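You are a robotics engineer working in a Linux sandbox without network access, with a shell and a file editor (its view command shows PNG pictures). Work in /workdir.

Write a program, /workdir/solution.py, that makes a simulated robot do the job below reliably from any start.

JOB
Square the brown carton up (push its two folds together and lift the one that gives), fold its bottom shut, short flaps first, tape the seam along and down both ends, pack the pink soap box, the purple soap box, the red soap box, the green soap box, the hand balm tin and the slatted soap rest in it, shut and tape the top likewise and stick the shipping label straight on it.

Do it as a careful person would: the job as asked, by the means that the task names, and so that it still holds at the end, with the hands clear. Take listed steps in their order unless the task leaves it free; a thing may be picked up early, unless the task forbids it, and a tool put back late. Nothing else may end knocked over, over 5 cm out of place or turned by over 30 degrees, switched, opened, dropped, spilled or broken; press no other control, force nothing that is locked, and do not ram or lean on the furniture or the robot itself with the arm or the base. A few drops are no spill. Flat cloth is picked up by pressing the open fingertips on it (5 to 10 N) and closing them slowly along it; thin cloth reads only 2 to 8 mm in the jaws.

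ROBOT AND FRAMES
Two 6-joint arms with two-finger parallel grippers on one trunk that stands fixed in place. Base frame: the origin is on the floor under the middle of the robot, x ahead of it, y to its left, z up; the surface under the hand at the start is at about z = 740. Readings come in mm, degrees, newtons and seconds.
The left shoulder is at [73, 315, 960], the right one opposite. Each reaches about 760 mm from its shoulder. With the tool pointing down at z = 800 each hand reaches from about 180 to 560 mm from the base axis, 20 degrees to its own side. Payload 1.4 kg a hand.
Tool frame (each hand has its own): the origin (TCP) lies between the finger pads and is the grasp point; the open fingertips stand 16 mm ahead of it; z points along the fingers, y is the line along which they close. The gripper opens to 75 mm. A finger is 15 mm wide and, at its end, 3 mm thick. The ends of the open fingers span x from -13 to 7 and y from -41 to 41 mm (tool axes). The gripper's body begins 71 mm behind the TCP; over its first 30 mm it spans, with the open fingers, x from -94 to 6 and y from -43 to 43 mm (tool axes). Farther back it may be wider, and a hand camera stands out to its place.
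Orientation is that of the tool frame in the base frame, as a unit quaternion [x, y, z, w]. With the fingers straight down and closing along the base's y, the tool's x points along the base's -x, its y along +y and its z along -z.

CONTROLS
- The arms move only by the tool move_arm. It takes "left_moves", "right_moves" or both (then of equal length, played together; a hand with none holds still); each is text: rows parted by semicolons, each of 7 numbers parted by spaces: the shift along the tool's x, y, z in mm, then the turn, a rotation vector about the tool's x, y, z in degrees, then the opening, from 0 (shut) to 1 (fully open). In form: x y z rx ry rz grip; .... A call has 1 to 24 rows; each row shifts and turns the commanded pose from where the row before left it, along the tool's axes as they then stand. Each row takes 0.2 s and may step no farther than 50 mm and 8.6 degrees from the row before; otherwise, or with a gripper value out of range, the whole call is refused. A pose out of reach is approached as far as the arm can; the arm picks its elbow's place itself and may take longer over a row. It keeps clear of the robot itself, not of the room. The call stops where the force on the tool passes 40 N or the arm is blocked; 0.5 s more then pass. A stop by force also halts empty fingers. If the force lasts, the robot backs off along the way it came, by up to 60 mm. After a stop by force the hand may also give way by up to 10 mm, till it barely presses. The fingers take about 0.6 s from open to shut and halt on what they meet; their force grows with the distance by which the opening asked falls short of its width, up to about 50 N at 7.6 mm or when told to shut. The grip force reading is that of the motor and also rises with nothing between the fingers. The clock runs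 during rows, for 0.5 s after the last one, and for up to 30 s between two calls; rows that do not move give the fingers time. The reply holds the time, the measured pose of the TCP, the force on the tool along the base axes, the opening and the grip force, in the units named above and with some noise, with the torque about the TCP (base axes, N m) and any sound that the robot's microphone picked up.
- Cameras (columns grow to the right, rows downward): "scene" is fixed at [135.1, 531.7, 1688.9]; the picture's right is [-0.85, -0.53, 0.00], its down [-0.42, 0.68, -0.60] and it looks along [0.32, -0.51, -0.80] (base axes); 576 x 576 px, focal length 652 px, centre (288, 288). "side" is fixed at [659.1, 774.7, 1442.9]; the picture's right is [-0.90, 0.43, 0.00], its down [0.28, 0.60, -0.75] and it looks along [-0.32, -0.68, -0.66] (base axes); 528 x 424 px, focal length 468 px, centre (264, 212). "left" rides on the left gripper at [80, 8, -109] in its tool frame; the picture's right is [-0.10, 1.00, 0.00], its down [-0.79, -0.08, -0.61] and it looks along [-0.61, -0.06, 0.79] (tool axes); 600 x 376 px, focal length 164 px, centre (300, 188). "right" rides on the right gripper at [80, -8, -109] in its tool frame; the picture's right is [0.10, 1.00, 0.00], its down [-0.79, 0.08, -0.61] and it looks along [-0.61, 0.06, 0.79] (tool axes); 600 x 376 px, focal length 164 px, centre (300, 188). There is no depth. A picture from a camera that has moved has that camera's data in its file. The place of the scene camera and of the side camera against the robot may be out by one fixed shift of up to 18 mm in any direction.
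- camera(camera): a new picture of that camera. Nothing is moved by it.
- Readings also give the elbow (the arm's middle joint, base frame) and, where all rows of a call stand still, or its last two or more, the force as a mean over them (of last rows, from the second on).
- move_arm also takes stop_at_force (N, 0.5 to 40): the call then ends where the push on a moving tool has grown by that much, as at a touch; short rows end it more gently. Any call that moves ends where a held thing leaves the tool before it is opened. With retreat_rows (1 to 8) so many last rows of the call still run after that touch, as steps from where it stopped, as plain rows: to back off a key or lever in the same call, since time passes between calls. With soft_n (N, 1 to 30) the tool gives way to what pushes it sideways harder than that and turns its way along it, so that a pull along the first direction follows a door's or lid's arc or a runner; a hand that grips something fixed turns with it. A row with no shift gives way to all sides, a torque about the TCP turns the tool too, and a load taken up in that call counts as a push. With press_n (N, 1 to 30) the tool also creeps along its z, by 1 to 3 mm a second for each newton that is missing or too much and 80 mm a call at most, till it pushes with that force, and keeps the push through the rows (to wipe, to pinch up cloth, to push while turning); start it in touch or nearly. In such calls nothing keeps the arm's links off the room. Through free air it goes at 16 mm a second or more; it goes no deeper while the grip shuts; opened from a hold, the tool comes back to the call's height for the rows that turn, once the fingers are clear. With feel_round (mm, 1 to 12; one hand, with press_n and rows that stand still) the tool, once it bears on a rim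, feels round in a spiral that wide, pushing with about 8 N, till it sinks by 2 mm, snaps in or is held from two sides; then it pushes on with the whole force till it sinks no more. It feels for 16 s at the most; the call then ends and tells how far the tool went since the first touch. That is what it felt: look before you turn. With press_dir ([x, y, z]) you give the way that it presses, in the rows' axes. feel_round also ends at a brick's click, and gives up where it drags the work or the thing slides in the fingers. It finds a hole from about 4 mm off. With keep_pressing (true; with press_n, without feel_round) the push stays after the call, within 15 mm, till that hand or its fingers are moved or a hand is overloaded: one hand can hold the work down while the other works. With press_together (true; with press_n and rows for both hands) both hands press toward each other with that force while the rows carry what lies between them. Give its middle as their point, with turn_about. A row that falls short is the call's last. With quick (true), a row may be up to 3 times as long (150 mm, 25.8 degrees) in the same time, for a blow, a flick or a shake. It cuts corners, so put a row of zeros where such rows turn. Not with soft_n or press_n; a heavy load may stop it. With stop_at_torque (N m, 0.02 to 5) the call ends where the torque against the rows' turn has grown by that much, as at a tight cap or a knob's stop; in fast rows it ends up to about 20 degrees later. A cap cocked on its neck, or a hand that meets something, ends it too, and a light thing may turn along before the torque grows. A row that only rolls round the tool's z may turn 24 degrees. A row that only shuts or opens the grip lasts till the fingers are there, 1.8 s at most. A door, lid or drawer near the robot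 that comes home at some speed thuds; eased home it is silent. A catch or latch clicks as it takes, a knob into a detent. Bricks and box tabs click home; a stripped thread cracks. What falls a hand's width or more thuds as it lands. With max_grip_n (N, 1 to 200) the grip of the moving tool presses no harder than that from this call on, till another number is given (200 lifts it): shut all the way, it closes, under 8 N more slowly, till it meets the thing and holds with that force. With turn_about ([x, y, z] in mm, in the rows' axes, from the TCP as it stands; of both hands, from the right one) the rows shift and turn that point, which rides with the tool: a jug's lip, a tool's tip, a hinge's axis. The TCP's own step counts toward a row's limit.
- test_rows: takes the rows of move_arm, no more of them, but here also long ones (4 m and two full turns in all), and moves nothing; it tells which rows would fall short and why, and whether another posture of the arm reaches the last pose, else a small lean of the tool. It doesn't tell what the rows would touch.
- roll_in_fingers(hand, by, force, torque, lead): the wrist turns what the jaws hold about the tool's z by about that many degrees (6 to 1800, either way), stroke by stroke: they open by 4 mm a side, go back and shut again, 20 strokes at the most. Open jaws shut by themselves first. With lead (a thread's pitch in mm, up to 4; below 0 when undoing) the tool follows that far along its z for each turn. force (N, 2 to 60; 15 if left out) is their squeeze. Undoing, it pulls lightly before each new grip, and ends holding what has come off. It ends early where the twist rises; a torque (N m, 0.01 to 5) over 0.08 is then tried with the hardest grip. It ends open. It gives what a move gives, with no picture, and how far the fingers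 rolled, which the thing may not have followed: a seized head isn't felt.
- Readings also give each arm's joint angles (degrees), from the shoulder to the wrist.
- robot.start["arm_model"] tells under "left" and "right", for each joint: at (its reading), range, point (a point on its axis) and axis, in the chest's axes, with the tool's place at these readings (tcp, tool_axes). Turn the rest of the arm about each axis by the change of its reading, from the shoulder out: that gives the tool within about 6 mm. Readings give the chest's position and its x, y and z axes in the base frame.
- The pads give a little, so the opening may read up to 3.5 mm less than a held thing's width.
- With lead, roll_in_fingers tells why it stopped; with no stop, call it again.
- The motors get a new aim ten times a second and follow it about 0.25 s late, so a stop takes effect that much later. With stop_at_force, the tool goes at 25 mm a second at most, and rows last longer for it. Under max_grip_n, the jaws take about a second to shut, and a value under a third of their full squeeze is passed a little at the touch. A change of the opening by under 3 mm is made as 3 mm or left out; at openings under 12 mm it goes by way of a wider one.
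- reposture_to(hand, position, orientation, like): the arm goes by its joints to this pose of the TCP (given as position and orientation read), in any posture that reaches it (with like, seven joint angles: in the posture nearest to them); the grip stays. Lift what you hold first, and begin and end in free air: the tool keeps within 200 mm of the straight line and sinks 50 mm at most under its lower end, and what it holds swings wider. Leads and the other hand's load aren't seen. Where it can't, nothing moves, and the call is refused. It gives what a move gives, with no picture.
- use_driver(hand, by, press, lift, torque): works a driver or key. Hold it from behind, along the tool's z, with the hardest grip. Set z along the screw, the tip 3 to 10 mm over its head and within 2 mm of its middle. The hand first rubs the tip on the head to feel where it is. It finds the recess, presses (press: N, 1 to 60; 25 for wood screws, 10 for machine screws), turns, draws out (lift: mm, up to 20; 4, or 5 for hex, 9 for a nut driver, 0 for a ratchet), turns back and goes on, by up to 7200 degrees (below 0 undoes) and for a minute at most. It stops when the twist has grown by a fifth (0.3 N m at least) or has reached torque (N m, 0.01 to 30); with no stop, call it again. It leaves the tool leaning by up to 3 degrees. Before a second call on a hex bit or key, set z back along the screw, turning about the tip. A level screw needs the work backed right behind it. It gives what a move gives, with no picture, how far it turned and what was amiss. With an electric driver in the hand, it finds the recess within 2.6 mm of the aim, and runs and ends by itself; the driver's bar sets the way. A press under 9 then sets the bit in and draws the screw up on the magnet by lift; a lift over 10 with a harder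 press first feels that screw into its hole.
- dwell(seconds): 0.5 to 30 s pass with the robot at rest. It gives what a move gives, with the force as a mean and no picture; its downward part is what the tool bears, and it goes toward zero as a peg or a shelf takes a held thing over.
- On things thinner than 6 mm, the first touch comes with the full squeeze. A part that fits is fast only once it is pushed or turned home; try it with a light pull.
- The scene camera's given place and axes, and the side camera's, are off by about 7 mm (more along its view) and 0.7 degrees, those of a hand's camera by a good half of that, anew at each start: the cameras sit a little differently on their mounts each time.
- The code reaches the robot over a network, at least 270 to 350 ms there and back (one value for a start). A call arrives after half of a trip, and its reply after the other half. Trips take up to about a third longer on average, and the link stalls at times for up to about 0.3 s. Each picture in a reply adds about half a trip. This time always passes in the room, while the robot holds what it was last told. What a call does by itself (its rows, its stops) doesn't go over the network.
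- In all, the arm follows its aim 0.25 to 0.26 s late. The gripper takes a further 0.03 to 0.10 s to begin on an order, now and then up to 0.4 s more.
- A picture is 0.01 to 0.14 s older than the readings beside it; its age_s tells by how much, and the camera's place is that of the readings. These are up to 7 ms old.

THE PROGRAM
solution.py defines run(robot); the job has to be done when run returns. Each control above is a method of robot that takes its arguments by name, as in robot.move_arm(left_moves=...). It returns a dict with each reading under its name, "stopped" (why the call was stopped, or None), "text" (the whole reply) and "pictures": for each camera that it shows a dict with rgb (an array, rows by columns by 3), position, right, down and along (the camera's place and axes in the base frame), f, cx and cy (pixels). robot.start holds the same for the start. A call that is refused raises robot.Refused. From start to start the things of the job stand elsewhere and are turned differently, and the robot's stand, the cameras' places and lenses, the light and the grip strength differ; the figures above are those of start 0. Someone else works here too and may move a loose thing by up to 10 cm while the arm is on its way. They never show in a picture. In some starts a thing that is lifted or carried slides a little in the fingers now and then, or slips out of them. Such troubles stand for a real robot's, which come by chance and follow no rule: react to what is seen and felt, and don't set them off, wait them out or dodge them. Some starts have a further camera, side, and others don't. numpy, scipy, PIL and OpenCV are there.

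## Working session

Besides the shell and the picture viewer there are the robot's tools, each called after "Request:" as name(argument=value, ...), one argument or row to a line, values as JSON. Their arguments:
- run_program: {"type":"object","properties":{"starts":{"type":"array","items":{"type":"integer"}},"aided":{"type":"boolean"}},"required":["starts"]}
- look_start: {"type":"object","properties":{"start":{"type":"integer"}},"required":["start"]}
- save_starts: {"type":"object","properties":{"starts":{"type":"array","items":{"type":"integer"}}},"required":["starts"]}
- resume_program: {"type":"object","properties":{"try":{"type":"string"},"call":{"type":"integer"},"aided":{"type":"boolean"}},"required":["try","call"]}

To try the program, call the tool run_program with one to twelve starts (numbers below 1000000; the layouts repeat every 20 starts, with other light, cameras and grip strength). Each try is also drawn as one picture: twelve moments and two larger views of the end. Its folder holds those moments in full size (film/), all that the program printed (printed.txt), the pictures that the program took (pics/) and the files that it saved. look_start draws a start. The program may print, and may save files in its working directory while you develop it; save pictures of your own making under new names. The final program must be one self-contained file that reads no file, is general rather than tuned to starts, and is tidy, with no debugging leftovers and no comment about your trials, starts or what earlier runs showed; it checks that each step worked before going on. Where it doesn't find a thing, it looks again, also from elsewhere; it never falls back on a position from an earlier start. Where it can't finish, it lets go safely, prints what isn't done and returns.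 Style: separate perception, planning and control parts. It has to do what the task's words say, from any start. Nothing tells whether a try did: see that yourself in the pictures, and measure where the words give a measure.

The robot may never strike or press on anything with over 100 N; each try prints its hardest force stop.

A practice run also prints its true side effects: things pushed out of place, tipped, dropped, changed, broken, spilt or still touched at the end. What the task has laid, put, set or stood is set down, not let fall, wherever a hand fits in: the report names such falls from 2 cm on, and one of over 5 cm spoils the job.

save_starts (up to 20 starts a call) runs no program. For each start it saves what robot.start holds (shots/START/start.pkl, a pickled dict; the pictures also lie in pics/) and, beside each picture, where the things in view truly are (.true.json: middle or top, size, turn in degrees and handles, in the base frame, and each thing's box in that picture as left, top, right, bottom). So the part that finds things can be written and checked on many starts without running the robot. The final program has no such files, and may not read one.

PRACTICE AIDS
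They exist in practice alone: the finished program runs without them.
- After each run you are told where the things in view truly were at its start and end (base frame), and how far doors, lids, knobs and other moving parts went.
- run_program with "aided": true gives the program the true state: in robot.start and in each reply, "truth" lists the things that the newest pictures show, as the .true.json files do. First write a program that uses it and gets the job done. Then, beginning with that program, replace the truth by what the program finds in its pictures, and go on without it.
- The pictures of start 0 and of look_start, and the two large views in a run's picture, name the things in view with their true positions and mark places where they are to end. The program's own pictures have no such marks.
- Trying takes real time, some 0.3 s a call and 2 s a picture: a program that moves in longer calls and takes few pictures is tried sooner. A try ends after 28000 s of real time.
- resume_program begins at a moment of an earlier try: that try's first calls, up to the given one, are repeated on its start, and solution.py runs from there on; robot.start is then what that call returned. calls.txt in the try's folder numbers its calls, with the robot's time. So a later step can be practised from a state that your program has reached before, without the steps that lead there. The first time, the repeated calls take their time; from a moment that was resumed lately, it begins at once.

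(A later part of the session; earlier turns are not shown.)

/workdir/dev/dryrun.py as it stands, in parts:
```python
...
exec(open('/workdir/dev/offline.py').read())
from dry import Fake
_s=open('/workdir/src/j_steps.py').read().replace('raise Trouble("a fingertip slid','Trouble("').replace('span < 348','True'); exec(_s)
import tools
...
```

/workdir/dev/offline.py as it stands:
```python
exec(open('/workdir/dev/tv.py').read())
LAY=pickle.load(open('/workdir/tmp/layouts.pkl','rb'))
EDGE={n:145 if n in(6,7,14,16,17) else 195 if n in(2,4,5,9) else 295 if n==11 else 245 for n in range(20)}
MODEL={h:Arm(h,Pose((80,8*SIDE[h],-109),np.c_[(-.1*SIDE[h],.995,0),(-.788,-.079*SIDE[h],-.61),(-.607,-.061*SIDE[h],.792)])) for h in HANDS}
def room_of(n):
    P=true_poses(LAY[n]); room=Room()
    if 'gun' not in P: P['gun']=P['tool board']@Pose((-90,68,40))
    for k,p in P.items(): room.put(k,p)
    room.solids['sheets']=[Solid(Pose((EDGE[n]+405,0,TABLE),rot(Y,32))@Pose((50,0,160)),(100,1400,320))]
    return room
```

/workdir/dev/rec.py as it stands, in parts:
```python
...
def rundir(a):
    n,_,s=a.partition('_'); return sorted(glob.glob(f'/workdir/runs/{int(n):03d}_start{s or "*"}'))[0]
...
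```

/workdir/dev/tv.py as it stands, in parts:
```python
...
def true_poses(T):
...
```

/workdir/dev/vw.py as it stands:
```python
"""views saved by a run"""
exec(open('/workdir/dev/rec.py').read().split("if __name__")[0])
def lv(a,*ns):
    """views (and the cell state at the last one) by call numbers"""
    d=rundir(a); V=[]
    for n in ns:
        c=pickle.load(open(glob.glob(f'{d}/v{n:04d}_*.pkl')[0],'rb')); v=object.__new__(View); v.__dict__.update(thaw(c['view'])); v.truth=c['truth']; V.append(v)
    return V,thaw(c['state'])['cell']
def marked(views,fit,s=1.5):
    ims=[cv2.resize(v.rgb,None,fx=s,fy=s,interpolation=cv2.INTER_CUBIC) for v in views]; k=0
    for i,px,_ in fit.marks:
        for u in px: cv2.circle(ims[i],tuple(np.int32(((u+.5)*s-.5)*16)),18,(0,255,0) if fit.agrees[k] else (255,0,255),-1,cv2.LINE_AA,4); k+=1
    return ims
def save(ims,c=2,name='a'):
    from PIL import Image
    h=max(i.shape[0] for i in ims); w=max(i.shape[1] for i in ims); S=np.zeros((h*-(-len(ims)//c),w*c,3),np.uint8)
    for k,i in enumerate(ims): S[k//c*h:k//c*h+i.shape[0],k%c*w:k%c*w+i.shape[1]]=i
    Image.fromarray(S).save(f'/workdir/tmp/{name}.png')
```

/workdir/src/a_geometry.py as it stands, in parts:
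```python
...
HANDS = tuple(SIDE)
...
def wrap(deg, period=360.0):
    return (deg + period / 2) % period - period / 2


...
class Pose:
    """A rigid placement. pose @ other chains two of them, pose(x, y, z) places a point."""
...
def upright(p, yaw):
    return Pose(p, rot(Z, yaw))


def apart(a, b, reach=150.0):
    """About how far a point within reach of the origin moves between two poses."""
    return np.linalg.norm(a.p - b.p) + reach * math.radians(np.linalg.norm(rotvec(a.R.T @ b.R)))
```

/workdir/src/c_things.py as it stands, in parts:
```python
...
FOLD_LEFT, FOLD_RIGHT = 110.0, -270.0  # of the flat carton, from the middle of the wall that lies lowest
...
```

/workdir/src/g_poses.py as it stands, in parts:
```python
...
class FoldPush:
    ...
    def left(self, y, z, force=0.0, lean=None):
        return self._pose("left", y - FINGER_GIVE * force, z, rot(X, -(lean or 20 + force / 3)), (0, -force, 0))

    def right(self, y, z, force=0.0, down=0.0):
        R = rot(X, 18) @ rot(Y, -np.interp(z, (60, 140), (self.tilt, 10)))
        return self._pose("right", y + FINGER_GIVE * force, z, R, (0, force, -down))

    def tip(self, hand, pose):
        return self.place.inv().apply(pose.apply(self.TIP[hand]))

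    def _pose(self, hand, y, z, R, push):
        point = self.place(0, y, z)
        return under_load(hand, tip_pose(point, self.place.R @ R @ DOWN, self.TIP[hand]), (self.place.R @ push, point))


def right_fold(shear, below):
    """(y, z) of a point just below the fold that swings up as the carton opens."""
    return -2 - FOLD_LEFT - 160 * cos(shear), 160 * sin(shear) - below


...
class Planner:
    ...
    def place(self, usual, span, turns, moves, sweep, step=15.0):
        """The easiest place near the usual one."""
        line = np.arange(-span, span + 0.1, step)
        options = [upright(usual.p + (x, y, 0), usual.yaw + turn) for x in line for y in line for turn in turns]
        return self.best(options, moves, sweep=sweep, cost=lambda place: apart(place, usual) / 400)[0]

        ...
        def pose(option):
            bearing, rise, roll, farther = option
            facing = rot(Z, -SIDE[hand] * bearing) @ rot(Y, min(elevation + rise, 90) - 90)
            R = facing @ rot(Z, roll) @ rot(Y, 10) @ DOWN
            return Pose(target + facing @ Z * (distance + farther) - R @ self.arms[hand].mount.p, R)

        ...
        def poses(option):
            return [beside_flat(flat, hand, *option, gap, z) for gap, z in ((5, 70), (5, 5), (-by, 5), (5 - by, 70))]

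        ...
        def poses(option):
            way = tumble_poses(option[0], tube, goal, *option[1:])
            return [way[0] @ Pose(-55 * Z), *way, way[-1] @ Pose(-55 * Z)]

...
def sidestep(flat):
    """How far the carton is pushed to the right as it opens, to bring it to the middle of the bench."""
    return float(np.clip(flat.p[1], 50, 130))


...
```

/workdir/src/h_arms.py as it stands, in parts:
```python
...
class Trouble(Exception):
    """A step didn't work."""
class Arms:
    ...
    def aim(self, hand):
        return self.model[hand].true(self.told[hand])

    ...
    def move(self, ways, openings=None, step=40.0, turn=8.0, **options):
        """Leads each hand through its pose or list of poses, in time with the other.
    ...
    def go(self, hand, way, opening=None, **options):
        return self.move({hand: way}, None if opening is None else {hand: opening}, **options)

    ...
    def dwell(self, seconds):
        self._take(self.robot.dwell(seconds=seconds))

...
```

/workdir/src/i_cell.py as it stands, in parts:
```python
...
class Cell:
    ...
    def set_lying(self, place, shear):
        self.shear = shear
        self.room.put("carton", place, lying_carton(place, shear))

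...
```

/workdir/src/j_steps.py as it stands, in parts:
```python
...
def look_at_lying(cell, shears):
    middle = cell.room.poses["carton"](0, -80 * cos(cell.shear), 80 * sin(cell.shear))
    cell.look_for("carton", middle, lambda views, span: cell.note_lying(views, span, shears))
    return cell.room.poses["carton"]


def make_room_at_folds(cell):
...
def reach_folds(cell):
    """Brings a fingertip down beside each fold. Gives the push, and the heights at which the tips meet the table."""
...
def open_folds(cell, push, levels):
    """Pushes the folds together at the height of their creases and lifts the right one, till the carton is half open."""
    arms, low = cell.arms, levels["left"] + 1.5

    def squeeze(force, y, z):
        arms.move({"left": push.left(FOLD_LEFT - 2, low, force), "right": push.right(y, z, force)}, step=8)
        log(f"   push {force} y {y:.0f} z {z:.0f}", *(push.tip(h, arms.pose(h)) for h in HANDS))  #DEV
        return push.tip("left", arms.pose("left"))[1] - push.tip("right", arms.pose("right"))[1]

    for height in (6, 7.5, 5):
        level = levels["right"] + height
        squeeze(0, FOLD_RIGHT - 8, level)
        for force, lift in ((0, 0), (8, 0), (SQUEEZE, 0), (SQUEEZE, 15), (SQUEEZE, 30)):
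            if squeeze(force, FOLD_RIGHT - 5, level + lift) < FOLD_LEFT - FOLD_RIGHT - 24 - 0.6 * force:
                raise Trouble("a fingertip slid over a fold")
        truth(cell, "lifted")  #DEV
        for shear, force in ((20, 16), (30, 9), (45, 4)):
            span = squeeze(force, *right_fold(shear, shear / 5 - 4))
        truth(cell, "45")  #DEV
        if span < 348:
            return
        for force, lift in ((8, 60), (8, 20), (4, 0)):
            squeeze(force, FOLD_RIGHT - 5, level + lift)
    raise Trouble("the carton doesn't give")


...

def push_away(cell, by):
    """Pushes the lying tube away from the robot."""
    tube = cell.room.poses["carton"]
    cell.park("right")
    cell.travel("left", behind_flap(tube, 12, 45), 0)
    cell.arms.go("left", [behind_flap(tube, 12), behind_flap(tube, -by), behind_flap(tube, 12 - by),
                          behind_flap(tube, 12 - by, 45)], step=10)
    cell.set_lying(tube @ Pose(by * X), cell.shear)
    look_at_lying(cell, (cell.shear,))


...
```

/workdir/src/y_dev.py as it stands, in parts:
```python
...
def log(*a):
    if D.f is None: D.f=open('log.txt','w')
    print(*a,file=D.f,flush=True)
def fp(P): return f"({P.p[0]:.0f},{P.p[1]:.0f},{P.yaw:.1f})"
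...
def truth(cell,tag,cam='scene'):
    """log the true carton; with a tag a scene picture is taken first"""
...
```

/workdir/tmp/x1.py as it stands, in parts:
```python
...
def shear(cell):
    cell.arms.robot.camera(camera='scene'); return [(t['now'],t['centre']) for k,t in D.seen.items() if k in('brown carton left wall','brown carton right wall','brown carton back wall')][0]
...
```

```bash
cd /workdir; python3 - <<'EOF'
import re
p='src/j_steps.py'; s=open(p).read()
a=s.index('        for shear, force in ((20, 16)'); b=s.index('def push_away')
s=s[:a]+'''        for shear, force in ((20, 25), (30, 18), (45, 11)):
            span = squeeze(force, *right_fold(shear, shear / 5 - 4))
        truth(cell, "45")  #DEV
        if span < 340:
            return
        for force, lift in ((8, 60), (8, 20), (4, 0)):
            squeeze(force, FOLD_RIGHT - 5, level + lift)
    raise Trouble("the carton doesn't give")


def raise_walls(cell, push, low):
    """Pushes the half open carton on till it leans the other way, and toward the middle of the bench."""
    arms, aside = cell.arms, sidestep(push.place)

    def squeeze(shear, part, rise, force):
        y, z = right_fold(max(shear, cell.shear), 6)
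        arms.move({"left": push.left(FOLD_LEFT - part * aside, low + rise, force + 3 * part, lean=20 + 22 * part),
                   "right": push.right(y - part * aside, z, force)}, step=10)
        log(f"   raise {shear} {push.shear(*map(arms.pose, HANDS)):.0f}", *(push.tip(h, arms.pose(h)) for h in HANDS)); truth(cell, "")  #DEV

    for way in ((60, 0, 0, 7), (62, 0, 14, 6), (70, 0.5, 20, 4), (80, 1, 24, 4), (92, 1, 24, 4)):
        squeeze(*way)
    push.place, shift = push.place @ Pose(-aside * Y), Pose(-aside * Y)
    cell.set_lying(cell.room.poses["carton"] @ shift, 90)
    aside = 0
    for force in (4, 6, 8, 10):
        squeeze(101, 1, 24, force)
        if push.shear(*map(arms.pose, HANDS)) > 98:
            return
    raise Trouble("the carton doesn't come square")


def square_up(cell):
    """Opens the flat carton, and bends it well past square so that it springs back to square."""
    arms = cell.arms
    if cell.shear < 12:
        make_room_at_folds(cell)
    push, levels = reach_folds(cell)
    if cell.shear < 12:
        open_folds(cell, push, levels)
    raise_walls(cell, push, levels["left"] + 1.5)
    arms.go("right", push.right(*right_fold(103, 10), 2, down=11), step=5)
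    truth(cell, "up")  #DEV
    arms.go("left", [push.left(FOLD_LEFT + 35, 45, lean=42), push.left(FOLD_LEFT + 135, 140)], step=25)
    log("   bears", apart(arms.aim("right"), arms.pose("right")), arms.force("right"))  #DEV
    if apart(arms.aim("right"), arms.pose("right")) < 9:
        raise Trouble("the carton slipped from under the hand")
    arms.go("right", [push.right(*right_fold(shear, 10), down=10) for shear in (110, 120, 130, 136)], step=10)
    arms.dwell(2)
    truth(cell, "over")  #DEV
    arms.go("right", [push.right(*right_fold(shear, 2)) for shear in (130, 120, 110, 100, 90)]
            + [push.right(*right_fold(85, -50))], step=15)
    look_at_lying(cell, (87,))
    if cell.shear < 80:
        raise Trouble("the carton sprang back")


'''+s[b:]
open(p,'w').write(s)
p='src/g_poses.py'; s=open(p).read()
s=s.replace('''    def _pose(self, hand, y, z, R, push):
        point = self.place(0, y, z)''','''    def shear(self, left, right):
        """How far the carton is open between the hands in these poses."""
        span = self.tip("left", left)[1] - self.tip("right", right)[1]
        return math.degrees(math.acos(np.clip((span - 2 * FOLD_LEFT) / 160, -1, 1)))

    def _pose(self, hand, y, z, R, push):
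        point = self.place(0, y, z)''')
open(p,'w').write(s)
EOF
./mk; python3 dev/dryrun.py 3 4 17 2>&1 | tail -8
```

```text
  File "/workdir/dev/dryrun.py", line 30, in <module>
    if n!='-v': dry(int(n),'-v' in sys.argv)
                ~~~^^^^^^^^^^^^^^^^^^^^^^^^^
  File "/workdir/dev/dryrun.py", line 17, in dry
    step(cell); O={k:Solids(v) for k,v in cell.room.solids.items() if k not in('carton','table','gun','goods') and v and k not in GOODS}; m=99; g=(99,''); gg=99
    ~~~~^^^^^^
  File "<string>", line 124, in square_up
Trouble: the carton slipped from under the hand
```

```bash
cd /workdir; python3 - <<'EOF'
p='dev/dryrun.py'; s=open(p).read()
s=s.replace('''_s=open('/workdir/src/j_steps.py').read().replace('raise Trouble("a fingertip slid','Trouble("').replace('span < 348','True'); exec(_s)''',
'''for _f in sorted(glob.glob('/workdir/src/[j-x]_*.py')): exec(open(_f).read().replace('raise Trouble(','Trouble(').replace('span < 340','True'))''').replace("from dry import Fake","from dry import Fake\nimport glob")
open(p,'w').write(s)
EOF
cat dry.py | head -60; cat dev/tv.py; cat base.py; python3 dev/dryrun.py 3 4 17 2>&1 | tail -8
```

```text
"""dry run of solution.py: python3 dry.py RUN [CALL]  (perfect arms, no contacts)"""
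import sys,os,pickle,glob,numpy as np
sys.path.insert(0,'/workdir')
from scipy.spatial.transform import Rotation as Rot
import tools
def recs(run):
    F=open(glob.glob(f'/workdir/runs/{int(run):03d}_*')[0]+'/rec.pkl','rb'); o=[]
    while True:
        try: o.append(pickle.load(F))
        except EOFError: return o
class Fake:
    class Refused(Exception): pass
    def __init__(s,st): s.start=dict({k:v for k,v in st.items() if k not in('n','aim')},text='',stopped=None); s.r=dict(s.start); s.trace=[]
    def move_arm(s,left_moves=None,right_moves=None,**k):
        r=dict(s.r); rows={}
        for h,m in(('left',left_moves),('right',right_moves)):
            if m: rows[h]=[np.array(x.split(),float) for x in m.split(';')]
        for i in range(len(next(iter(rows.values())))):
            for h in rows:
                v=rows[h][i]; R=Rot.from_quat(r[h+'_orientation'])
                r[h+'_position']=r[h+'_position']+R.apply(v[:3]); r[h+'_orientation']=(R*Rot.from_rotvec(np.radians(v[3:6]))).as_quat(); r[h+'_gripper_width']=v[6]*75
            r['time_s']=round(r['time_s']+.2,1); s.trace.append(dict(r))
        s.r=r; return r
    def dwell(s,seconds): return s.r
    def camera(s,camera): return {'pictures':{camera:None}}
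if __name__=='__main__':
    if sys.argv[1][0]=='s': st=tools.load(int(sys.argv[1][1:]))
    else: R=recs(sys.argv[1]); st=R[-1] if len(sys.argv)<3 else [r for r in R if r['n']<=int(sys.argv[2])][-1]
    os.makedirs('/workdir/tmp/dry',exist_ok=True); os.chdir('/workdir/tmp/dry')
    G={}; exec(open('/workdir/solution.py').read(),G); f=Fake(st); G['run'](f)
    for l in open('log.txt'):
        if not l.startswith(('[','   TEXT')) and 'carton' not in l: print(l.rstrip())
    gaps=[];mm=[]
    for r in f.trace:
        P={h:G['Pose'](r[h+'_position'],Rot.from_quat(r[h+'_orientation']).as_matrix()) for h in('left','right')}
        B={h:G['arm_balls'](h,P[h],r[h+'_gripper_width']) for h in P}
        gaps.append((round(G['ball_gap'](B['left'],B['right'])),r['time_s'])); mm.append((round(min(G['joint_margin'](h,P[h]) for h in P)),r['time_s']))
    print('min arm gap',min(gaps),'min joint margin',min(mm),'time',r['time_s'])
exec(open('/workdir/base.py').read())
from tools import grid,crop
def true_poses(T):
    o={}
    for n in GOODS:
        if n in T: t=T[n]; o[n]=upright((*t['centre'][:2],t['foot_top_z'][0]),t['yaw']+(0 if 'rest' in n else 90))
    for n,k in(('goods board','order board'),('tool board','packing tool board')):
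        if k in T: o[n]=upright((*T[k]['centre'][:2],740),T[k]['yaw']+90)
    if 'shipping label' in T: t=T['shipping label']; o['feeder']=upright(t['centre'],t['yaw']+90)
    if 'red tape gun' in T: t=T['red tape gun']; o['gun']=upright(t['handles'][0],t['yaw'])
    if 'brown carton' in T: t=T['brown carton']; o['carton']=upright((*t['centre'][:2],740),t['yaw']+90)
    return o
def load_survey(d):
    S=pickle.load(open(d+'/survey.pkl','rb'))
    class R: start=S['start']
    a=Arms(R); views=[]; T={t['name']:t for t in S['start']['truth']}; grey={}
    for h,r,st in S['views']:
        a.reading=st; v=View(r['pictures'][h],a.model[h],a.width(h),a.balls(other(h)),grey.get(h)); grey[h]=v.grey; views.append(v); T.update({t['name']:t for t in r['truth']})
    return a,views,true_poses(T),S
def draw(v,solids,others=[],col=(0,255,0),im=None,s=1):
    if im is None:
        im=v.rgb.copy(); im[cv2.Canny(v.hidden*255,1,1)>0]=(255,255,0); im=cv2.resize(im,None,fx=s,fy=s,interpolation=cv2.INTER_CUBIC)
    P,N,I=outline(v,solids,others)
    for u in v.project(P): cv2.circle(im,tuple(np.int32(((u+.5)*s-.5)*16)),12,col,-1,cv2.LINE_AA,4)
    return im
def err(a,b,per=360): return np.r_[a.p[:2]-b.p[:2],wrap(a.yaw-b.yaw,per)]
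def calibrated(d):
    a,V,T,S=load_survey(d); E,F=pickle.load(open('/workdir/tmp/cal1.pkl','rb'))[d]
    for h in HANDS: a.model[h]=Arm(h,a.model[h].given_mount,E[h])
    for v in V: v.set_arm(a.model[v.hand])
    return a,V,T,{n:Pose(*P) for n,P in F.items()}
def top(v,F,z,xr,yr,s=2):
    xs=np.arange(xr[0],xr[1],1/s); ys=np.arange(yr[1],yr[0],-1/s); P=F.apply(np.stack(np.meshgrid(xs,ys,[z]),-1)[:,:,0])
    im=cv2.remap(v.rgb,v.project(P).astype(np.float32),None,cv2.INTER_CUBIC)
    for x in range(int(np.ceil(xr[0]/20))*20,xr[1],20):
        for y in range(int(np.ceil(yr[0]/20))*20,yr[1],20): cv2.circle(im,(int((x-xr[0])*s),int((yr[1]-y)*s)),1+2*(x%100==0 and y%100==0),(0,255,255),-1)
    return im
import sys,glob,pickle,os,time; sys.path.insert(0,'/workdir')
for _f in sorted(glob.glob('/workdir/src/[a-y]_*.py')): exec(compile(open(_f).read(),_f,'exec'))
np.set_printoptions(precision=1,suppress=True,linewidth=250)
log=print
3 | square_up m10 g9go a47 28s | stand_up m10 g20ro a53 19s | fold_shor m8 g99 a1 26s | turn_to_t m7 g99 a64 17s | fold_long m11 g99 a17 11s
4 | square_up m10 g18to a51 29s | stand_up m10 g26ro a44 20s | fold_shor m8 g99 a1 26s | turn_to_t m7 g99 a57 17s | fold_long m12 g99 a17 11s
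17 | square_up m10 g-9to a46 65s | stand_up m5 g22ro a40 34s | fold_shor m8 g99 a1 26s | turn_to_t m7 g99 a64 17s | fold_long m11 g99 a17 11s
```

Request:
run_program(
  starts=[3,37,4],
  aided=true,
)

```text
start 3: the program ran to its end; ended at 141 s after 72 calls; force stops 0; side effects: pk carton right is still touched; picture: runs/073_start3/film.png
truly, at the start (base frame, mm): pink soap box middle [342.0, 325.0, 766.0], turned -79.0 degrees; brown carton inside top [344.0, 58.0, 823.0], turned -88.0 degrees; purple soap box middle [355.0, 236.0, 766.0], turned -81.0 degrees; red soap box middle [454.0, 340.0, 766.0], turned -83.0 degrees; green soap box middle [467.0, 251.0, 766.0], turned -85.0 degrees; hand balm tin middle [553.0, 356.0, 763.0], turned -82.0 degrees; slatted soap rest middle [581.0, 267.0, 760.0], turned 8.0 degrees; shipping label middle [521.0, -464.0, 826.0], turned -95.0 degrees; brown carton back bottom flap middle [302.0, -103.0, 751.0], turned to 0.0 degrees (shut 90.0, open 0.0); brown carton back wall middle [394.0, -100.0, 751.0], turned to 178.0 degrees (shut 90.0, open 0.0); brown carton front bottom flap middle [297.0, 57.0, 742.0], turned to 0.0 degrees (shut 90.0, open 0.0); brown carton left bottom flap middle [300.0, 87.0, 748.0], turned to 0.0 degrees (shut 90.0, open 0.0); brown carton right wall middle [395.0, -130.0, 745.0], turned to 2.0 degrees (shut 90.0, open 0.0); order board middle [460.0, 296.0, 745.0], turned -82.0 degrees; brown carton left wall middle [388.0, 90.0, 748.0], turned to 2.0 degrees (shut 90.0, open 0.0); brown carton back top flap middle [485.0, -97.0, 751.0], turned to 0.0 degrees (shut 90.0, open 0.0)
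truly, at the end (base frame, mm): brown carton middle [391.0, -46.0, 742.0], turned -91.0 degrees; pink soap box middle [342.0, 325.0, 766.0], turned -79.0 degrees; brown carton inside top [347.0, -45.0, 823.0], turned -91.0 degrees; purple soap box middle [355.0, 236.0, 766.0], turned -81.0 degrees; red soap box middle [454.0, 340.0, 766.0], turned -83.0 degrees; green soap box middle [467.0, 251.0, 766.0], turned -85.0 degrees; hand balm tin middle [553.0, 356.0, 763.0], turned -82.0 degrees; slatted soap rest middle [581.0, 267.0, 760.0], turned 8.0 degrees; shipping label middle [521.0, -464.0, 826.0], turned -95.0 degrees; brown carton back wall middle [392.0, 39.0, 881.0], turned to 58.1 degrees (shut 90.0, open 0.0); brown carton right wall middle [391.0, -115.0, 812.0], turned to 121.9 degrees (shut 90.0, open 0.0); brown carton back top flap middle [484.0, 38.0, 881.0], turned to -0.4 degrees (shut 90.0, open 0.0); brown carton back bottom flap middle [301.0, 40.0, 881.0], turned to 0.0 degrees (shut 90.0, open 0.0); brown carton right top flap middle [478.0, -116.0, 812.0], turned to -0.0 degrees (shut 90.0, open 0.0); brown carton right bottom flap middle [303.0, -114.0, 812.0], turned to -0.0 degrees (shut 90.0, open 0.0); brown carton left wall middle [393.0, 108.0, 811.0], turned to 121.9 degrees (shut 90.0, open 0.0)
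truly, parts that move: brown carton back bottom flap turns from 90 (shut) to 0 (open) degrees: 0 at the start, 0 to 0 on the way, 0 at the end; brown carton back wall turns from 90 (shut) to 0 (open) degrees: 178 at the start, 56.1 to 178 on the way, 58.1 at the end; brown carton front bottom flap turns from 90 (shut) to 0 (open) degrees: 0 at the start, 0 to 0 on the way, 0 at the end; brown carton left bottom flap turns from 90 (shut) to 0 (open) degrees: 0 at the start, 0 to 0 on the way, 0 at the end; brown carton right wall turns from 90 (shut) to 0 (open) degrees: 2 at the start, 2 to 123.9 on the way, 121.9 at the end; brown carton left wall turns from 90 (shut) to 0 (open) degrees: 2 at the start, 2 to 123.8 on the way, 121.9 at the end; brown carton back top flap turns from 90 (shut) to 0 (open) degrees: 0 at the start, -0.4 to 0 on the way, -0.4 at the end; brown carton right top flap turns from 90 (shut) to 0 (open) degrees: -0 at the start, -0 to -0 on the way, -0 at the end

start 37: the program ran to its end; ended at 177 s after 86 calls; force stops 0; side effects: none; picture: runs/073_start37/film.png
truly, at the start (base frame, mm): brown carton middle [288.0, 27.0, 742.0], turned -96.0 degrees; pink soap box middle [263.0, 332.0, 766.0], turned -85.0 degrees; brown carton inside top [244.0, 32.0, 823.0], turned -96.0 degrees; purple soap box middle [266.0, 242.0, 766.0], turned -87.0 degrees; red soap box middle [375.0, 336.0, 766.0], turned -89.0 degrees; green soap box middle [379.0, 246.0, 766.0], turned -91.0 degrees; hand balm tin middle [475.0, 343.0, 763.0], turned -88.0 degrees; slatted soap rest middle [495.0, 251.0, 760.0], turned 2.0 degrees; shipping label middle [399.0, -460.0, 826.0], turned -100.0 degrees; brown carton back wall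 middle [271.0, -132.0, 751.0], turned to 178.0 degrees (shut 90.0, open 0.0); order board middle [377.0, 291.0, 745.0], turned -88.0 degrees; brown carton left wall middle [291.0, 57.0, 748.0], turned to 2.0 degrees (shut 90.0, open 0.0); brown carton front bottom flap middle [197.0, 37.0, 742.0], turned to 0.0 degrees (shut 90.0, open 0.0); brown carton back bottom flap middle [180.0, -122.0, 751.0], turned to 0.0 degrees (shut 90.0, open 0.0); brown carton left bottom flap middle [204.0, 67.0, 748.0], turned to 0.0 degrees (shut 90.0, open 0.0); brown carton front top flap middle [379.0, 18.0, 742.0], turned to 0.0 degrees (shut 90.0, open 0.0)
truly, at the end (base frame, mm): brown carton middle [304.0, 31.0, 742.0], turned -98.0 degrees; pink soap box middle [263.0, 332.0, 766.0], turned -85.0 degrees; brown carton inside top [259.0, 37.0, 823.0], turned -98.0 degrees; purple soap box middle [266.0, 242.0, 766.0], turned -87.0 degrees; red soap box middle [375.0, 336.0, 766.0], turned -89.0 degrees; green soap box middle [379.0, 246.0, 766.0], turned -91.0 degrees; hand balm tin middle [475.0, 343.0, 763.0], turned -88.0 degrees; slatted soap rest middle [495.0, 251.0, 760.0], turned 2.0 degrees; shipping label middle [399.0, -460.0, 826.0], turned -100.0 degrees; order board middle [377.0, 291.0, 745.0], turned -88.0 degrees; brown carton back wall middle [282.0, -127.0, 751.0], turned to 178.0 degrees (shut 90.0, open 0.0); brown carton back top flap middle [372.0, -140.0, 751.0], turned to 0.0 degrees (shut 90.0, open 0.0); brown carton back bottom flap middle [191.0, -115.0, 752.0], turned to -0.4 degrees (shut 90.0, open 0.0); brown carton left wall middle [308.0, 61.0, 748.0], turned to 2.0 degrees (shut 90.0, open 0.0); brown carton front top flap middle [394.0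, 18.0, 742.0], turned to 0.4 degrees (shut 90.0, open 0.0); brown carton front bottom flap middle [213.0, 44.0, 742.0], turned to 0.6 degrees (shut 90.0, open 0.0)
truly, parts that move: brown carton back wall turns from 90 (shut) to 0 (open) degrees: 178 at the start, 161.1 to 178 on the way, 178 at the end; brown carton left wall turns from 90 (shut) to 0 (open) degrees: 2 at the start, 2 to 18.9 on the way, 2 at the end; brown carton front bottom flap turns from 90 (shut) to 0 (open) degrees: 0 at the start, 0 to 0.6 on the way, 0.6 at the end; brown carton back bottom flap turns from 90 (shut) to 0 (open) degrees: 0 at the start, -0.4 to 0 on the way, -0.4 at the end; brown carton left bottom flap turns from 90 (shut) to 0 (open) degrees: 0 at the start, -3.8 to 0 on the way, -0.3 at the end; brown carton front top flap turns from 90 (shut) to 0 (open) degrees: 0 at the start, 0 to 0.4 on the way, 0.4 at the end; brown carton back top flap turns from 90 (shut) to 0 (open) degrees: 0 at the start, 0 to 0 on the way, 0 at the end; brown carton right top flap turns from 90 (shut) to 0 (open) degrees: -0 at the start, -0 to -0 on the way, -0 at the end

start 4: the program ran to its end; ended at 145 s after 73 calls; force stops 1, the hardest at 44 N; side effects: pk carton right is still touched; pk carton back is still touched; picture: runs/073_start4/film.png
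truly, at the start (base frame, mm): brown carton middle [372.0, 150.0, 742.0], turned -90.0 degrees; pink soap box middle [503.0, 585.0, 766.0], turned -159.0 degrees; brown carton inside top [327.0, 150.0, 823.0], turned -90.0 degrees; purple soap box middle [418.0, 558.0, 766.0], turned -161.0 degrees; red soap box middle [538.0, 478.0, 766.0], turned -163.0 degrees; green soap box middle [452.0, 450.0, 766.0], turned -165.0 degrees; hand balm tin middle [570.0, 383.0, 763.0], turned -162.0 degrees; slatted soap rest middle [488.0, 340.0, 760.0], turned -72.0 degrees; shipping label middle [450.0, -354.0, 826.0], turned -90.0 degrees; brown carton back bottom flap middle [281.0, -10.0, 751.0], turned to 0.0 degrees (shut 90.0, open 0.0); brown carton back wall middle [372.0, -10.0, 751.0], turned to 178.0 degrees (shut 90.0, open 0.0); brown carton front bottom flap middle [281.0, 150.0, 742.0], turned to 0.0 degrees (shut 90.0, open 0.0); brown carton left bottom flap middle [285.0, 180.0, 748.0], turned to 0.0 degrees (shut 90.0, open 0.0); brown carton left wall middle [372.0, 180.0, 748.0], turned to 2.0 degrees (shut 90.0, open 0.0); brown carton back top flap middle [463.0, -10.0, 751.0], turned to 0.0 degrees (shut 90.0, open 0.0); brown carton front top flap middle [463.0, 150.0, 742.0], turned to 0.0 degrees (shut 90.0, open 0.0)
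truly, at the end (base frame, mm): brown carton middle [373.0, -19.0, 742.0], turned -91.0 degrees; pink soap box middle [503.0, 585.0, 766.0], turned -159.0 degrees; brown carton inside top [328.0, -18.0, 823.0], turned -91.0 degrees; purple soap box middle [418.0, 558.0, 766.0], turned -161.0 degrees; red soap box middle [538.0, 478.0, 766.0], turned -163.0 degrees; green soap box middle [452.0, 450.0, 766.0], turned -165.0 degrees; hand balm tin middle [570.0, 383.0, 763.0], turned -162.0 degrees; slatted soap rest middle [488.0, 340.0, 760.0], turned -72.0 degrees; shipping label middle [450.0, -354.0, 826.0], turned -90.0 degrees; brown carton back wall middle [376.0, 94.0, 858.0], turned to 45.0 degrees (shut 90.0, open 0.0); brown carton right wall middle [371.0, -73.0, 801.0], turned to 135.0 degrees (shut 90.0, open 0.0); brown carton back bottom flap middle [284.0, 97.0, 858.0], turned to 0.0 degrees (shut 90.0, open 0.0); brown carton back top flap middle [467.0, 92.0, 858.0], turned to -0.1 degrees (shut 90.0, open 0.0); brown carton right bottom flap middle [284.0, -71.0, 801.0], turned to -0.0 degrees (shut 90.0, open 0.0); brown carton right top flap middle [459.0, -76.0, 801.0], turned to -0.0 degrees (shut 90.0, open 0.0); brown carton left wall middle [377.0, 149.0, 799.0], turned to 135.0 degrees (shut 90.0, open 0.0)
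truly, parts that move: brown carton back bottom flap turns from 90 (shut) to 0 (open) degrees: 0 at the start, 0 to 0 on the way, 0 at the end; brown carton back wall turns from 90 (shut) to 0 (open) degrees: 178 at the start, 45 to 178 on the way, 45 at the end; brown carton front bottom flap turns from 90 (shut) to 0 (open) degrees: 0 at the start, 0 to 0 on the way, 0 at the end; brown carton left bottom flap turns from 90 (shut) to 0 (open) degrees: 0 at the start, 0 to 0 on the way, 0 at the end; brown carton left wall turns from 90 (shut) to 0 (open) degrees: 2 at the start, 2 to 135 on the way, 135 at the end; brown carton back top flap turns from 90 (shut) to 0 (open) degrees: 0 at the start, -0.1 to 0 on the way, -0.1 at the end; brown carton front top flap turns from 90 (shut) to 0 (open) degrees: 0 at the start, 0 to 0 on the way, 0 at the end; brown carton right bottom flap turns from 90 (shut) to 0 (open) degrees: -0 at the start, -0 to -0 on the way, -0 at the end
```

```bash
cd /workdir; ./lg 73 '*' "level left" | grep -v "push [08] y -27[58] z [56] "; python3 dev/rec.py 73_3 56 72 | sed 's/  */ /g' | tail -12
```

```text
#### 073_start3
 level left [-0.4 117.6 -2.6]
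 level right [-1.8 -277.1 -2 ]
 push 0 y -278 z 4 [0.3 109.7 -2.1] [-0.9 -279 3.5]
 push 0 y -275 z 4 [0.1 109.8 -2.2] [-0.9 -276.3 3.2]
 push 8 y -275 z 4 [-0.4 103.6 0 ] [0 -269.3 3.7]
 push 28.0 y -275 z 4 [-0 101.4 0.2] [2.4 -259.3 5.2]
 push 28.0 y -275 z 19 [-0 101.5 0.1] [2.5 -259 20 ]
 push 28.0 y -275 z 34 [0.3 101 0.2] [3.1 -257.3 35.8]
 [52] TRUE lifted front [390.0, 58.0, 742.0] 2.0 shear 13.0
 push 25 y -262 z 55 [0.4 101.3 -0.1] [2.9 -251.8 55.3]
 push 18 y -251 z 78 [0.6 103 -0.8] [3.1 -244.3 77.3]
 push 11 y -225 z 108 [0.6 105.6 -1.4] [2.8 -224.6 107.7]
 [56] TRUE 45 front [390.0, 58.0, 742.0] 2.0 shear 42.9
 raise 60 59 [0.4 107.9 -1.2] [2.5 -194.4 133.9]
 [58] TRUE front [390.0, 58.0, 743.0] 2.0 shear 57.9
 raise 62 61 [1.1 107.9 10.7] [2.5 -190.2 136.5]
 [60] TRUE front [390.0, 58.0, 748.0] 2.0 shear 62.5
 raise 70 67 [-0.5 86 14.9] [1 -197.2 145 ]
 [62] TRUE front [390.0, 37.0, 750.0] 2.0 shear 69.5
 raise 80 78 [-0.5 55.9 16.4] [2.8 -197.9 154.7]
 [64] TRUE (393,-12,2.4) z90 up[0.4 7.2 56.5] shear 80.8
 raise 92 99 [-0.1 46.7 22.4] [3 -148.7 159.6]
 [66] TRUE (392,12,2.9) z98 up[0 1.7 57 ] shear 104.9
 raise 101 108 [0.6 103.4 25.1] [2.7 -66.4 155.2]
 [68] TRUE (392,24,2.7) z98 up[-0 -0.8 57 ] LTF=3 shear 115.3
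 [70] TRUE up (392,4,-0.5) z78 up[-0.1 -9.6 56.2] shear 123.8
 bears 7.690694953805238 [-0.5 0 2.4]
!! [71] Trouble('the carton slipped from under the hand') ['square_up:1476']
 [72] TRUE fail (392,3,-0.4) z64 up[-0.1 -11 55.9] shear 121.9
#### 073_start37
 level left [-0.2 119.9 -2.1]
 level right [-0.2 -275.7 -0.9]
 push 28.0 y -275 z 5 [-0.5 101.4 0.6] [3.5 -261.5 8.4]
 push 28.0 y -275 z 20 [-0.4 101 0.9] [3.4 -260.8 22.8]
 push 28.0 y -275 z 35 [-0.4 100.4 1 ] [4.2 -259.5 36.8]
 [66] TRUE lifted front [303.0, 50.0, 742.0] -8.0 shear 12.4
 push 25 y -262 z 55 [-0.4 100.8 -0.2] [4.3 -255 55.1]
 push 18 y -251 z 78 [-1 104.2 0.6] [2.5 -253.9 75.1]
 push 11 y -225 z 108 [-0.5 83 9.4] [4.6 -192.8 117.6]
 [70] TRUE 45 front [304.0, 31.0, 742.0] -8.0 shear 2.0
 raise 60 77 [0.3 90.7 5.4] [4.6 -165.4 140 ]
 [72] TRUE front [304.0, 31.0, 742.0] -8.0 shear 2.0
 raise 62 77 [0.2 92.9 19.2] [3.3 -163.3 141.3]
 [74] TRUE front [304.0, 31.0, 742.0] -8.0 shear 2.0
 raise 70 80 [0.1 71.8 25.6] [1.3 -176 148.9]
 [76] TRUE front [304.0, 31.0, 742.0] -8.0 shear 2.0
 raise 80 90 [0.7 45.4 32.4] [0.8 -174.4 155.3]
 [78] TRUE front [304.0, 31.0, 742.0] -8.0 shear 2.0
 raise 92 102 [0.5 45.3 32.4] [-0.1 -140.9 158.2]
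 [80] TRUE front [304.0, 31.0, 742.0] -8.0 shear 2.0
 raise 101 112 [0.4 96.1 32.4] [-0.3 -64.6 154.4]
 [82] TRUE front [304.0, 31.0, 742.0] -8.0 shear 2.0
 [84] TRUE up front [304.0, 31.0, 742.0] -8.0 shear 2.0
 bears 5.768126588972809 [-0.3 -0.3 0.3]
!! [85] Trouble('the carton slipped from under the hand') ['square_up:1476']
 [86] TRUE fail front [304.0, 31.0, 742.0] -8.0 shear 2.0
#### 073_start4
 level left [1 119 -3.4]
 level right [0.4 -278.5 -1.5]
 push 28.0 y -275 z 5 [-1.6 99.6 0.5] [5.3 -259.8 10.2]
 push 28.0 y -275 z 20 [-1.6 99.5 0.4] [6.5 -259 24.4]
 push 28.0 y -275 z 35 [-1.8 99.1 0.4] [10.2 -256.6 41.8]
 [52] TRUE lifted front [374.0, 146.0, 742.0] 2.0 shear 14.1
 push 25 y -262 z 55 [-1.8 99.7 -0 ] [12.2 -250.1 62.4]
 push 18 y -251 z 78 [-2.8 100 -1.5] [19.7 -240.6 87.7]
 push 11 y -225 z 108 [-1 103.2 -1.7] [16.9 -218.8 115.4]
 [56] TRUE 45 front [377.0, 145.0, 742.0] 3.0 shear 45.8
 raise 60 62 [0.5 107 -2.3] [13.2 -188.5 138.4]
 [58] TRUE front [377.0, 147.0, 742.0] 3.0 shear 59.3
 raise 62 63 [0.2 108.1 10.9] [11.6 -183.4 140.7]
 [60] TRUE front [377.0, 148.0, 749.0] 2.0 shear 64.8
 raise 70 68 [0.5 50.8 14.4] [2.6 -229 147.1]
 [62] TRUE front [372.0, 92.0, 751.0] 1.0 shear 70.0
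 raise 80 80 [0.9 -14.9 17.7] [3.7 -263.4 157 ]
 [64] TRUE (374,8,0.7) z92 up[-0 8.5 56.4] shear 82.7
 raise 92 98 [-0.4 -23 23 ] [3.7 -221.7 161.1]
 [66] TRUE (373,30,1.1) z100 up[-0.1 3.1 56.9] shear 103.4
 raise 101 108 [0.2 104.2 24.8] [3.9 -65.9 156.6]
 [68] TRUE (374,44,0.9) z100 up[-0 0 57] shear 114.2
 [70] TRUE up (374,28,-1.5) z80 up[0.1 -8.2 56.4] shear 121.6
 bears 16.68790082976266 [-0.5 -0.5 5.8]
 TEXT[72] ['stopped in row 10 (right hand): the force on the tool passed its limit at 44 N (the readings are from after the stop); the commanded pose is now the measured on']
!! [72] Trouble('a move ended early (stopped in row 10 (right hand): the force on the tool passed its limit at 44 N (the readings are from after the stop); the commanded pose is now the measured one)') ['square_up:1477',
 [73] TRUE fail (374,41,0.8) z53 up[-0.2 -20.6 53.1] shear 135.0
61 l t128.4 [383.7 145.6 14.9] aim+ [ 2. -18.8 10.7] F [ 3.5 7.5 -1.6] w 0.0 
61 r t128.4 [ 399.5 -113.7 153.6] aim+ [-0.1 13.1 3.8] F [ 2.4 -5. 7.9] w 49.9 
63 l t130.5 [384.5 115.5 16.4] aim+ [ 1.3 -18.5 15.6] F [1. 9.1 0.2] w 0.0 
63 r t130.5 [ 401.2 -114.5 163.7] aim+ [-1.8 10.9 1. ] F [-0.3 -5.8 12.8] w 49.7 
65 l t132.7 [385.1 106.3 22.4] aim+ [ 0.6 -9.3 9.6] F [-0.6 3.6 -0.6] w 0.0 
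65 r t132.7 [400.1 -66. 170.2] aim+ [-1.2 -3.8 -2.9] F [-0.9 -1.2 7.6] w 49.5 
67 l t134.8 [386. 103.4 25.1] aim+ [-0.2 -6.4 6.9] F [ 0.8 2.2 -1.4] w 0.0 
67 r t134.8 [399.1 -43.2 165.5] aim+ [-0.7 -1.3 -0.8] F [-3.1 -2.9 4.1] w 49.5 
69 l t137.2 [385.5 100.6 27.5] aim+ [ 0.2 -3.6 4.5] F [-0.6 0.7 -0.5] w 0.0 
69 r t137.2 [395.1 -49.2 147.9] aim+ [-1.5 -4.9 -1.4] F [-1.3 -1.5 3.8] w 49.5 
71 l t140.1 [379.8 244.9 138.7] aim+ [1.4 0.1 1.3] F [ 0. 0.9 -0.7] w 0.0 
71 r t140.1 [395. -49.4 147.8] aim+ [-1.4 -4.7 -1.3] F [-0.5 0. 2.4] w 49.5 
```

```bash
cd /workdir; python3 - <<'EOF'
p='src/j_steps.py'; s=open(p).read()
s=s.replace('''*(push.tip(h, arms.pose(h)) for h in HANDS))  #DEV
        return push.tip''','''*(push.tip(h, arms.pose(h)) for h in HANDS)); force > 9 and truth(cell, f"z{z:.0f}"); globals().get("HOOK", len)((cell, z))  #DEV
        return push.tip''')
s=s.replace('''        truth(cell, "lifted")  #DEV\n''','').replace('''        truth(cell, "45")  #DEV\n''','')
s=s.replace("((20, 25), (30, 18), (45, 11))","((20, 25), (25, 22), (30, 18), (37, 15), (45, 11))")
open(p,'w').write(s)
EOF
./rs 73_37 1 "
def HOOK(a):
    c,z=a
    if z>50:
        c.view('left'); c.view('right'); log({k[13:]:(t['centre'],t.get('now')) for k,t in D.seen.items() if 'carton' in k})
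    if z>90: raise Trouble('x')
"
```

```text
073_start37 36
```

Request:
resume_program(
  try="073_start37",
  call=36,
  aided=true,
)

```text
start 37: the program ran to its end; ended at 159 s after 37 calls; force stops 0; side effects: pk carton is still touched; pk carton right is still touched; pk carton back is still touched; pk carton back bottom is still touched; pk carton left is still touched; picture: runs/074_start37/film.png
truly, at the start (base frame, mm): brown carton middle [288.0, 27.0, 742.0], turned -96.0 degrees; pink soap box middle [263.0, 332.0, 766.0], turned -85.0 degrees; brown carton inside top [244.0, 32.0, 823.0], turned -96.0 degrees; purple soap box middle [266.0, 242.0, 766.0], turned -87.0 degrees; red soap box middle [375.0, 336.0, 766.0], turned -89.0 degrees; green soap box middle [379.0, 246.0, 766.0], turned -91.0 degrees; hand balm tin middle [475.0, 343.0, 763.0], turned -88.0 degrees; slatted soap rest middle [495.0, 251.0, 760.0], turned 2.0 degrees; shipping label middle [399.0, -460.0, 826.0], turned -100.0 degrees; brown carton back wall middle [271.0, -132.0, 751.0], turned to 178.0 degrees (shut 90.0, open 0.0); order board middle [377.0, 291.0, 745.0], turned -88.0 degrees; brown carton left wall middle [291.0, 57.0, 748.0], turned to 2.0 degrees (shut 90.0, open 0.0); brown carton front bottom flap middle [197.0, 37.0, 742.0], turned to 0.0 degrees (shut 90.0, open 0.0); brown carton back bottom flap middle [180.0, -122.0, 751.0], turned to 0.0 degrees (shut 90.0, open 0.0); brown carton left bottom flap middle [204.0, 67.0, 748.0], turned to 0.0 degrees (shut 90.0, open 0.0); brown carton front top flap middle [379.0, 18.0, 742.0], turned to 0.0 degrees (shut 90.0, open 0.0)
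truly, at the end (base frame, mm): brown carton middle [304.0, 49.0, 742.0], turned -98.0 degrees; pink soap box middle [263.0, 332.0, 766.0], turned -85.0 degrees; brown carton inside top [260.0, 56.0, 824.0], turned -98.0 degrees; purple soap box middle [266.0, 242.0, 766.0], turned -87.0 degrees; red soap box middle [375.0, 336.0, 766.0], turned -89.0 degrees; green soap box middle [379.0, 246.0, 766.0], turned -91.0 degrees; hand balm tin middle [475.0, 343.0, 763.0], turned -88.0 degrees; slatted soap rest middle [495.0, 251.0, 760.0], turned 2.0 degrees; shipping label middle [399.0, -460.0, 826.0], turned -100.0 degrees; brown carton right wall middle [277.0, -135.0, 768.0], turned to 18.9 degrees (shut 90.0, open 0.0); brown carton left wall middle [309.0, 84.0, 771.0], turned to 19.0 degrees (shut 90.0, open 0.0); brown carton back wall middle [282.0, -100.0, 798.0], turned to 161.1 degrees (shut 90.0, open 0.0); brown carton right top flap middle [363.0, -148.0, 768.0], turned to -0.0 degrees (shut 90.0, open 0.0); brown carton left top flap middle [395.0, 71.0, 771.0], turned to 0.0 degrees (shut 90.0, open 0.0); brown carton back top flap middle [372.0, -114.0, 798.0], turned to 0.0 degrees (shut 90.0, open 0.0); brown carton left bottom flap middle [222.0, 96.0, 771.0], turned to 0.0 degrees (shut 90.0, open 0.0)
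truly, parts that move: brown carton back wall turns from 90 (shut) to 0 (open) degrees: 178 at the start, 161.1 to 178 on the way, 161.1 at the end; brown carton left wall turns from 90 (shut) to 0 (open) degrees: 2 at the start, 2 to 19 on the way, 19 at the end; brown carton front bottom flap turns from 90 (shut) to 0 (open) degrees: 0 at the start, 0 to 0 on the way, 0 at the end; brown carton back bottom flap turns from 90 (shut) to 0 (open) degrees: 0 at the start, 0 to 0 on the way, 0 at the end; brown carton left bottom flap turns from 90 (shut) to 0 (open) degrees: 0 at the start, 0 to 0 on the way, 0 at the end; brown carton front top flap turns from 90 (shut) to 0 (open) degrees: 0 at the start, 0 to 0 on the way, 0 at the end; brown carton back top flap turns from 90 (shut) to 0 (open) degrees: 0 at the start, 0 to 0 on the way, 0 at the end; brown carton left top flap turns from 90 (shut) to 0 (open) degrees: 0 at the start, 0 to 0 on the way, 0 at the end
```

```bash
cd /workdir; ./lg 74 37 "push 25" | grep -v "^{"; python3 - <<'EOF'
exec(open('/workdir/dev/vw.py').read())
d=rundir('74_37'); fs=sorted(glob.glob(d+'/v0*_r.pkl'))[-1:]+sorted(glob.glob(d+'/v0*_l.pkl'))[-1:]
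V,_=lv('74_37',*[int(f[-10:-6]) for f in fs]); s=cv2.imread(sorted(glob.glob(d+'/s0*z9*.jpg'))[-1])[...,::-1]
save([V[0].rgb,V[1].rgb,cv2.resize(s[150:400,150:550],(600,375))])
EOF
```

```text
#### 074_start37
 push 25 y -262 z 55 [-1.4 101.1 0.6] [6.5 -254.9 55.1]
 [70] TRUE z55 front [304.0, 49.0, 742.0] -8.0 shear 18.9
!! [72] KeyError('centre') ['square_up:1467', 'open_folds:1430', 'squeeze:1420', 'HOOK:1701']
 [73] TRUE fail front [304.0, 49.0, 742.0] -8.0 shear 19.0Traceback (most recent call last):
  File "<stdin>", line 3, in <module>
IndexError: list index out of range
```

View /workdir/tmp/a.png

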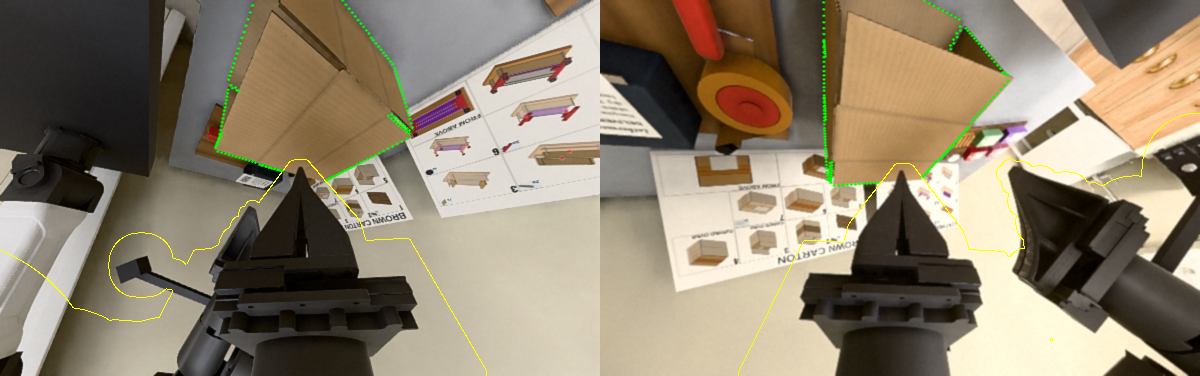

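```bash
cd /workdir; python3 - <<'EOF'
exec(open('/workdir/dev/vw.py').read())
d=rundir('74_37'); fs=sorted(glob.glob(d+'/v0*_r.pkl'))[-1:]+sorted(glob.glob(d+'/v0*_l.pkl'))[-1:]
V,_=lv('74_37',*[int(f[-10:-6]) for f in fs]); s=cv2.imread(sorted(glob.glob(d+'/s0*z55*.jpg'))[-1])[...,::-1]
save([V[0].rgb,V[1].rgb,cv2.resize(s[150:400,150:550],(600,375)),cv2.resize(cv2.imread(sorted(glob.glob(d+'/film/*'))[-1])[...,::-1],(500,375))])
for n in range(20):
    C=true_poses(LAY[n]).get('carton'); 
    if C: C=upright(C.p,wrap(C.yaw,180)); print(n,EDGE[n],fp(C),'near corners',C(-131,110,0)[:2],C(-131,-270,0)[:2])
EOF
```

```text
0 245 (391,51,-7.0) near corners [274.4 176.1] [ 228.1 -201. ]
1 245 (395,35,3.0) near corners [258.4 138. ] [ 278.3 -241.5]
2 195 (372,50,0.0) near corners [241. 160.] [ 241. -220.]
3 245 (388,60,2.0) near corners [253.7 164.9] [ 267.  -214.9]
4 195 (372,150,0.0) near corners [241. 260.] [ 241. -120.]
5 195 (372,100,0.0) near corners [241. 210.] [ 241. -170.]
6 145 (316,65,3.0) near corners [179.4 168. ] [ 199.3 -211.5]
7 145 (293,27,-7.0) near corners [176.4 152.1] [ 130.1 -225. ]
8 245 (394,-37,1.0) near corners [261.1  70.7] [ 267.7 -309.2]
9 195 (363,51,1.0) near corners [230.1 158.7] [ 236.7 -221.2]
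10 245 (406,22,0.0) near corners [275. 132.] [ 275. -248.]
11 295 (448,121,-11.0) near corners [340.4 254. ] [ 267.9 -119. ]
12 245 (400,53,3.0) near corners [263.4 156. ] [ 283.3 -223.5]
13 245 (399,60,-5.0) near corners [278.1 181. ] [ 245.  -197.6]
14 145 (303,6,-3.0) near corners [177.9 122.7] [ 158.  -256.8]
15 245 (405,62,1.0) near corners [272.1 169.7] [ 278.7 -210.2]
16 145 (315,25,-3.0) near corners [189.9 141.7] [ 170.  -237.8]
17 145 (288,27,-6.0) near corners [169.2 150.1] [ 129.5 -227.8]
18 245 (391,17,1.0) near corners [258.1 124.7] [ 264.7 -255.2]
19 245 (389,21,8.0) near corners [244.  111.7] [ 296.9 -264.6]
```

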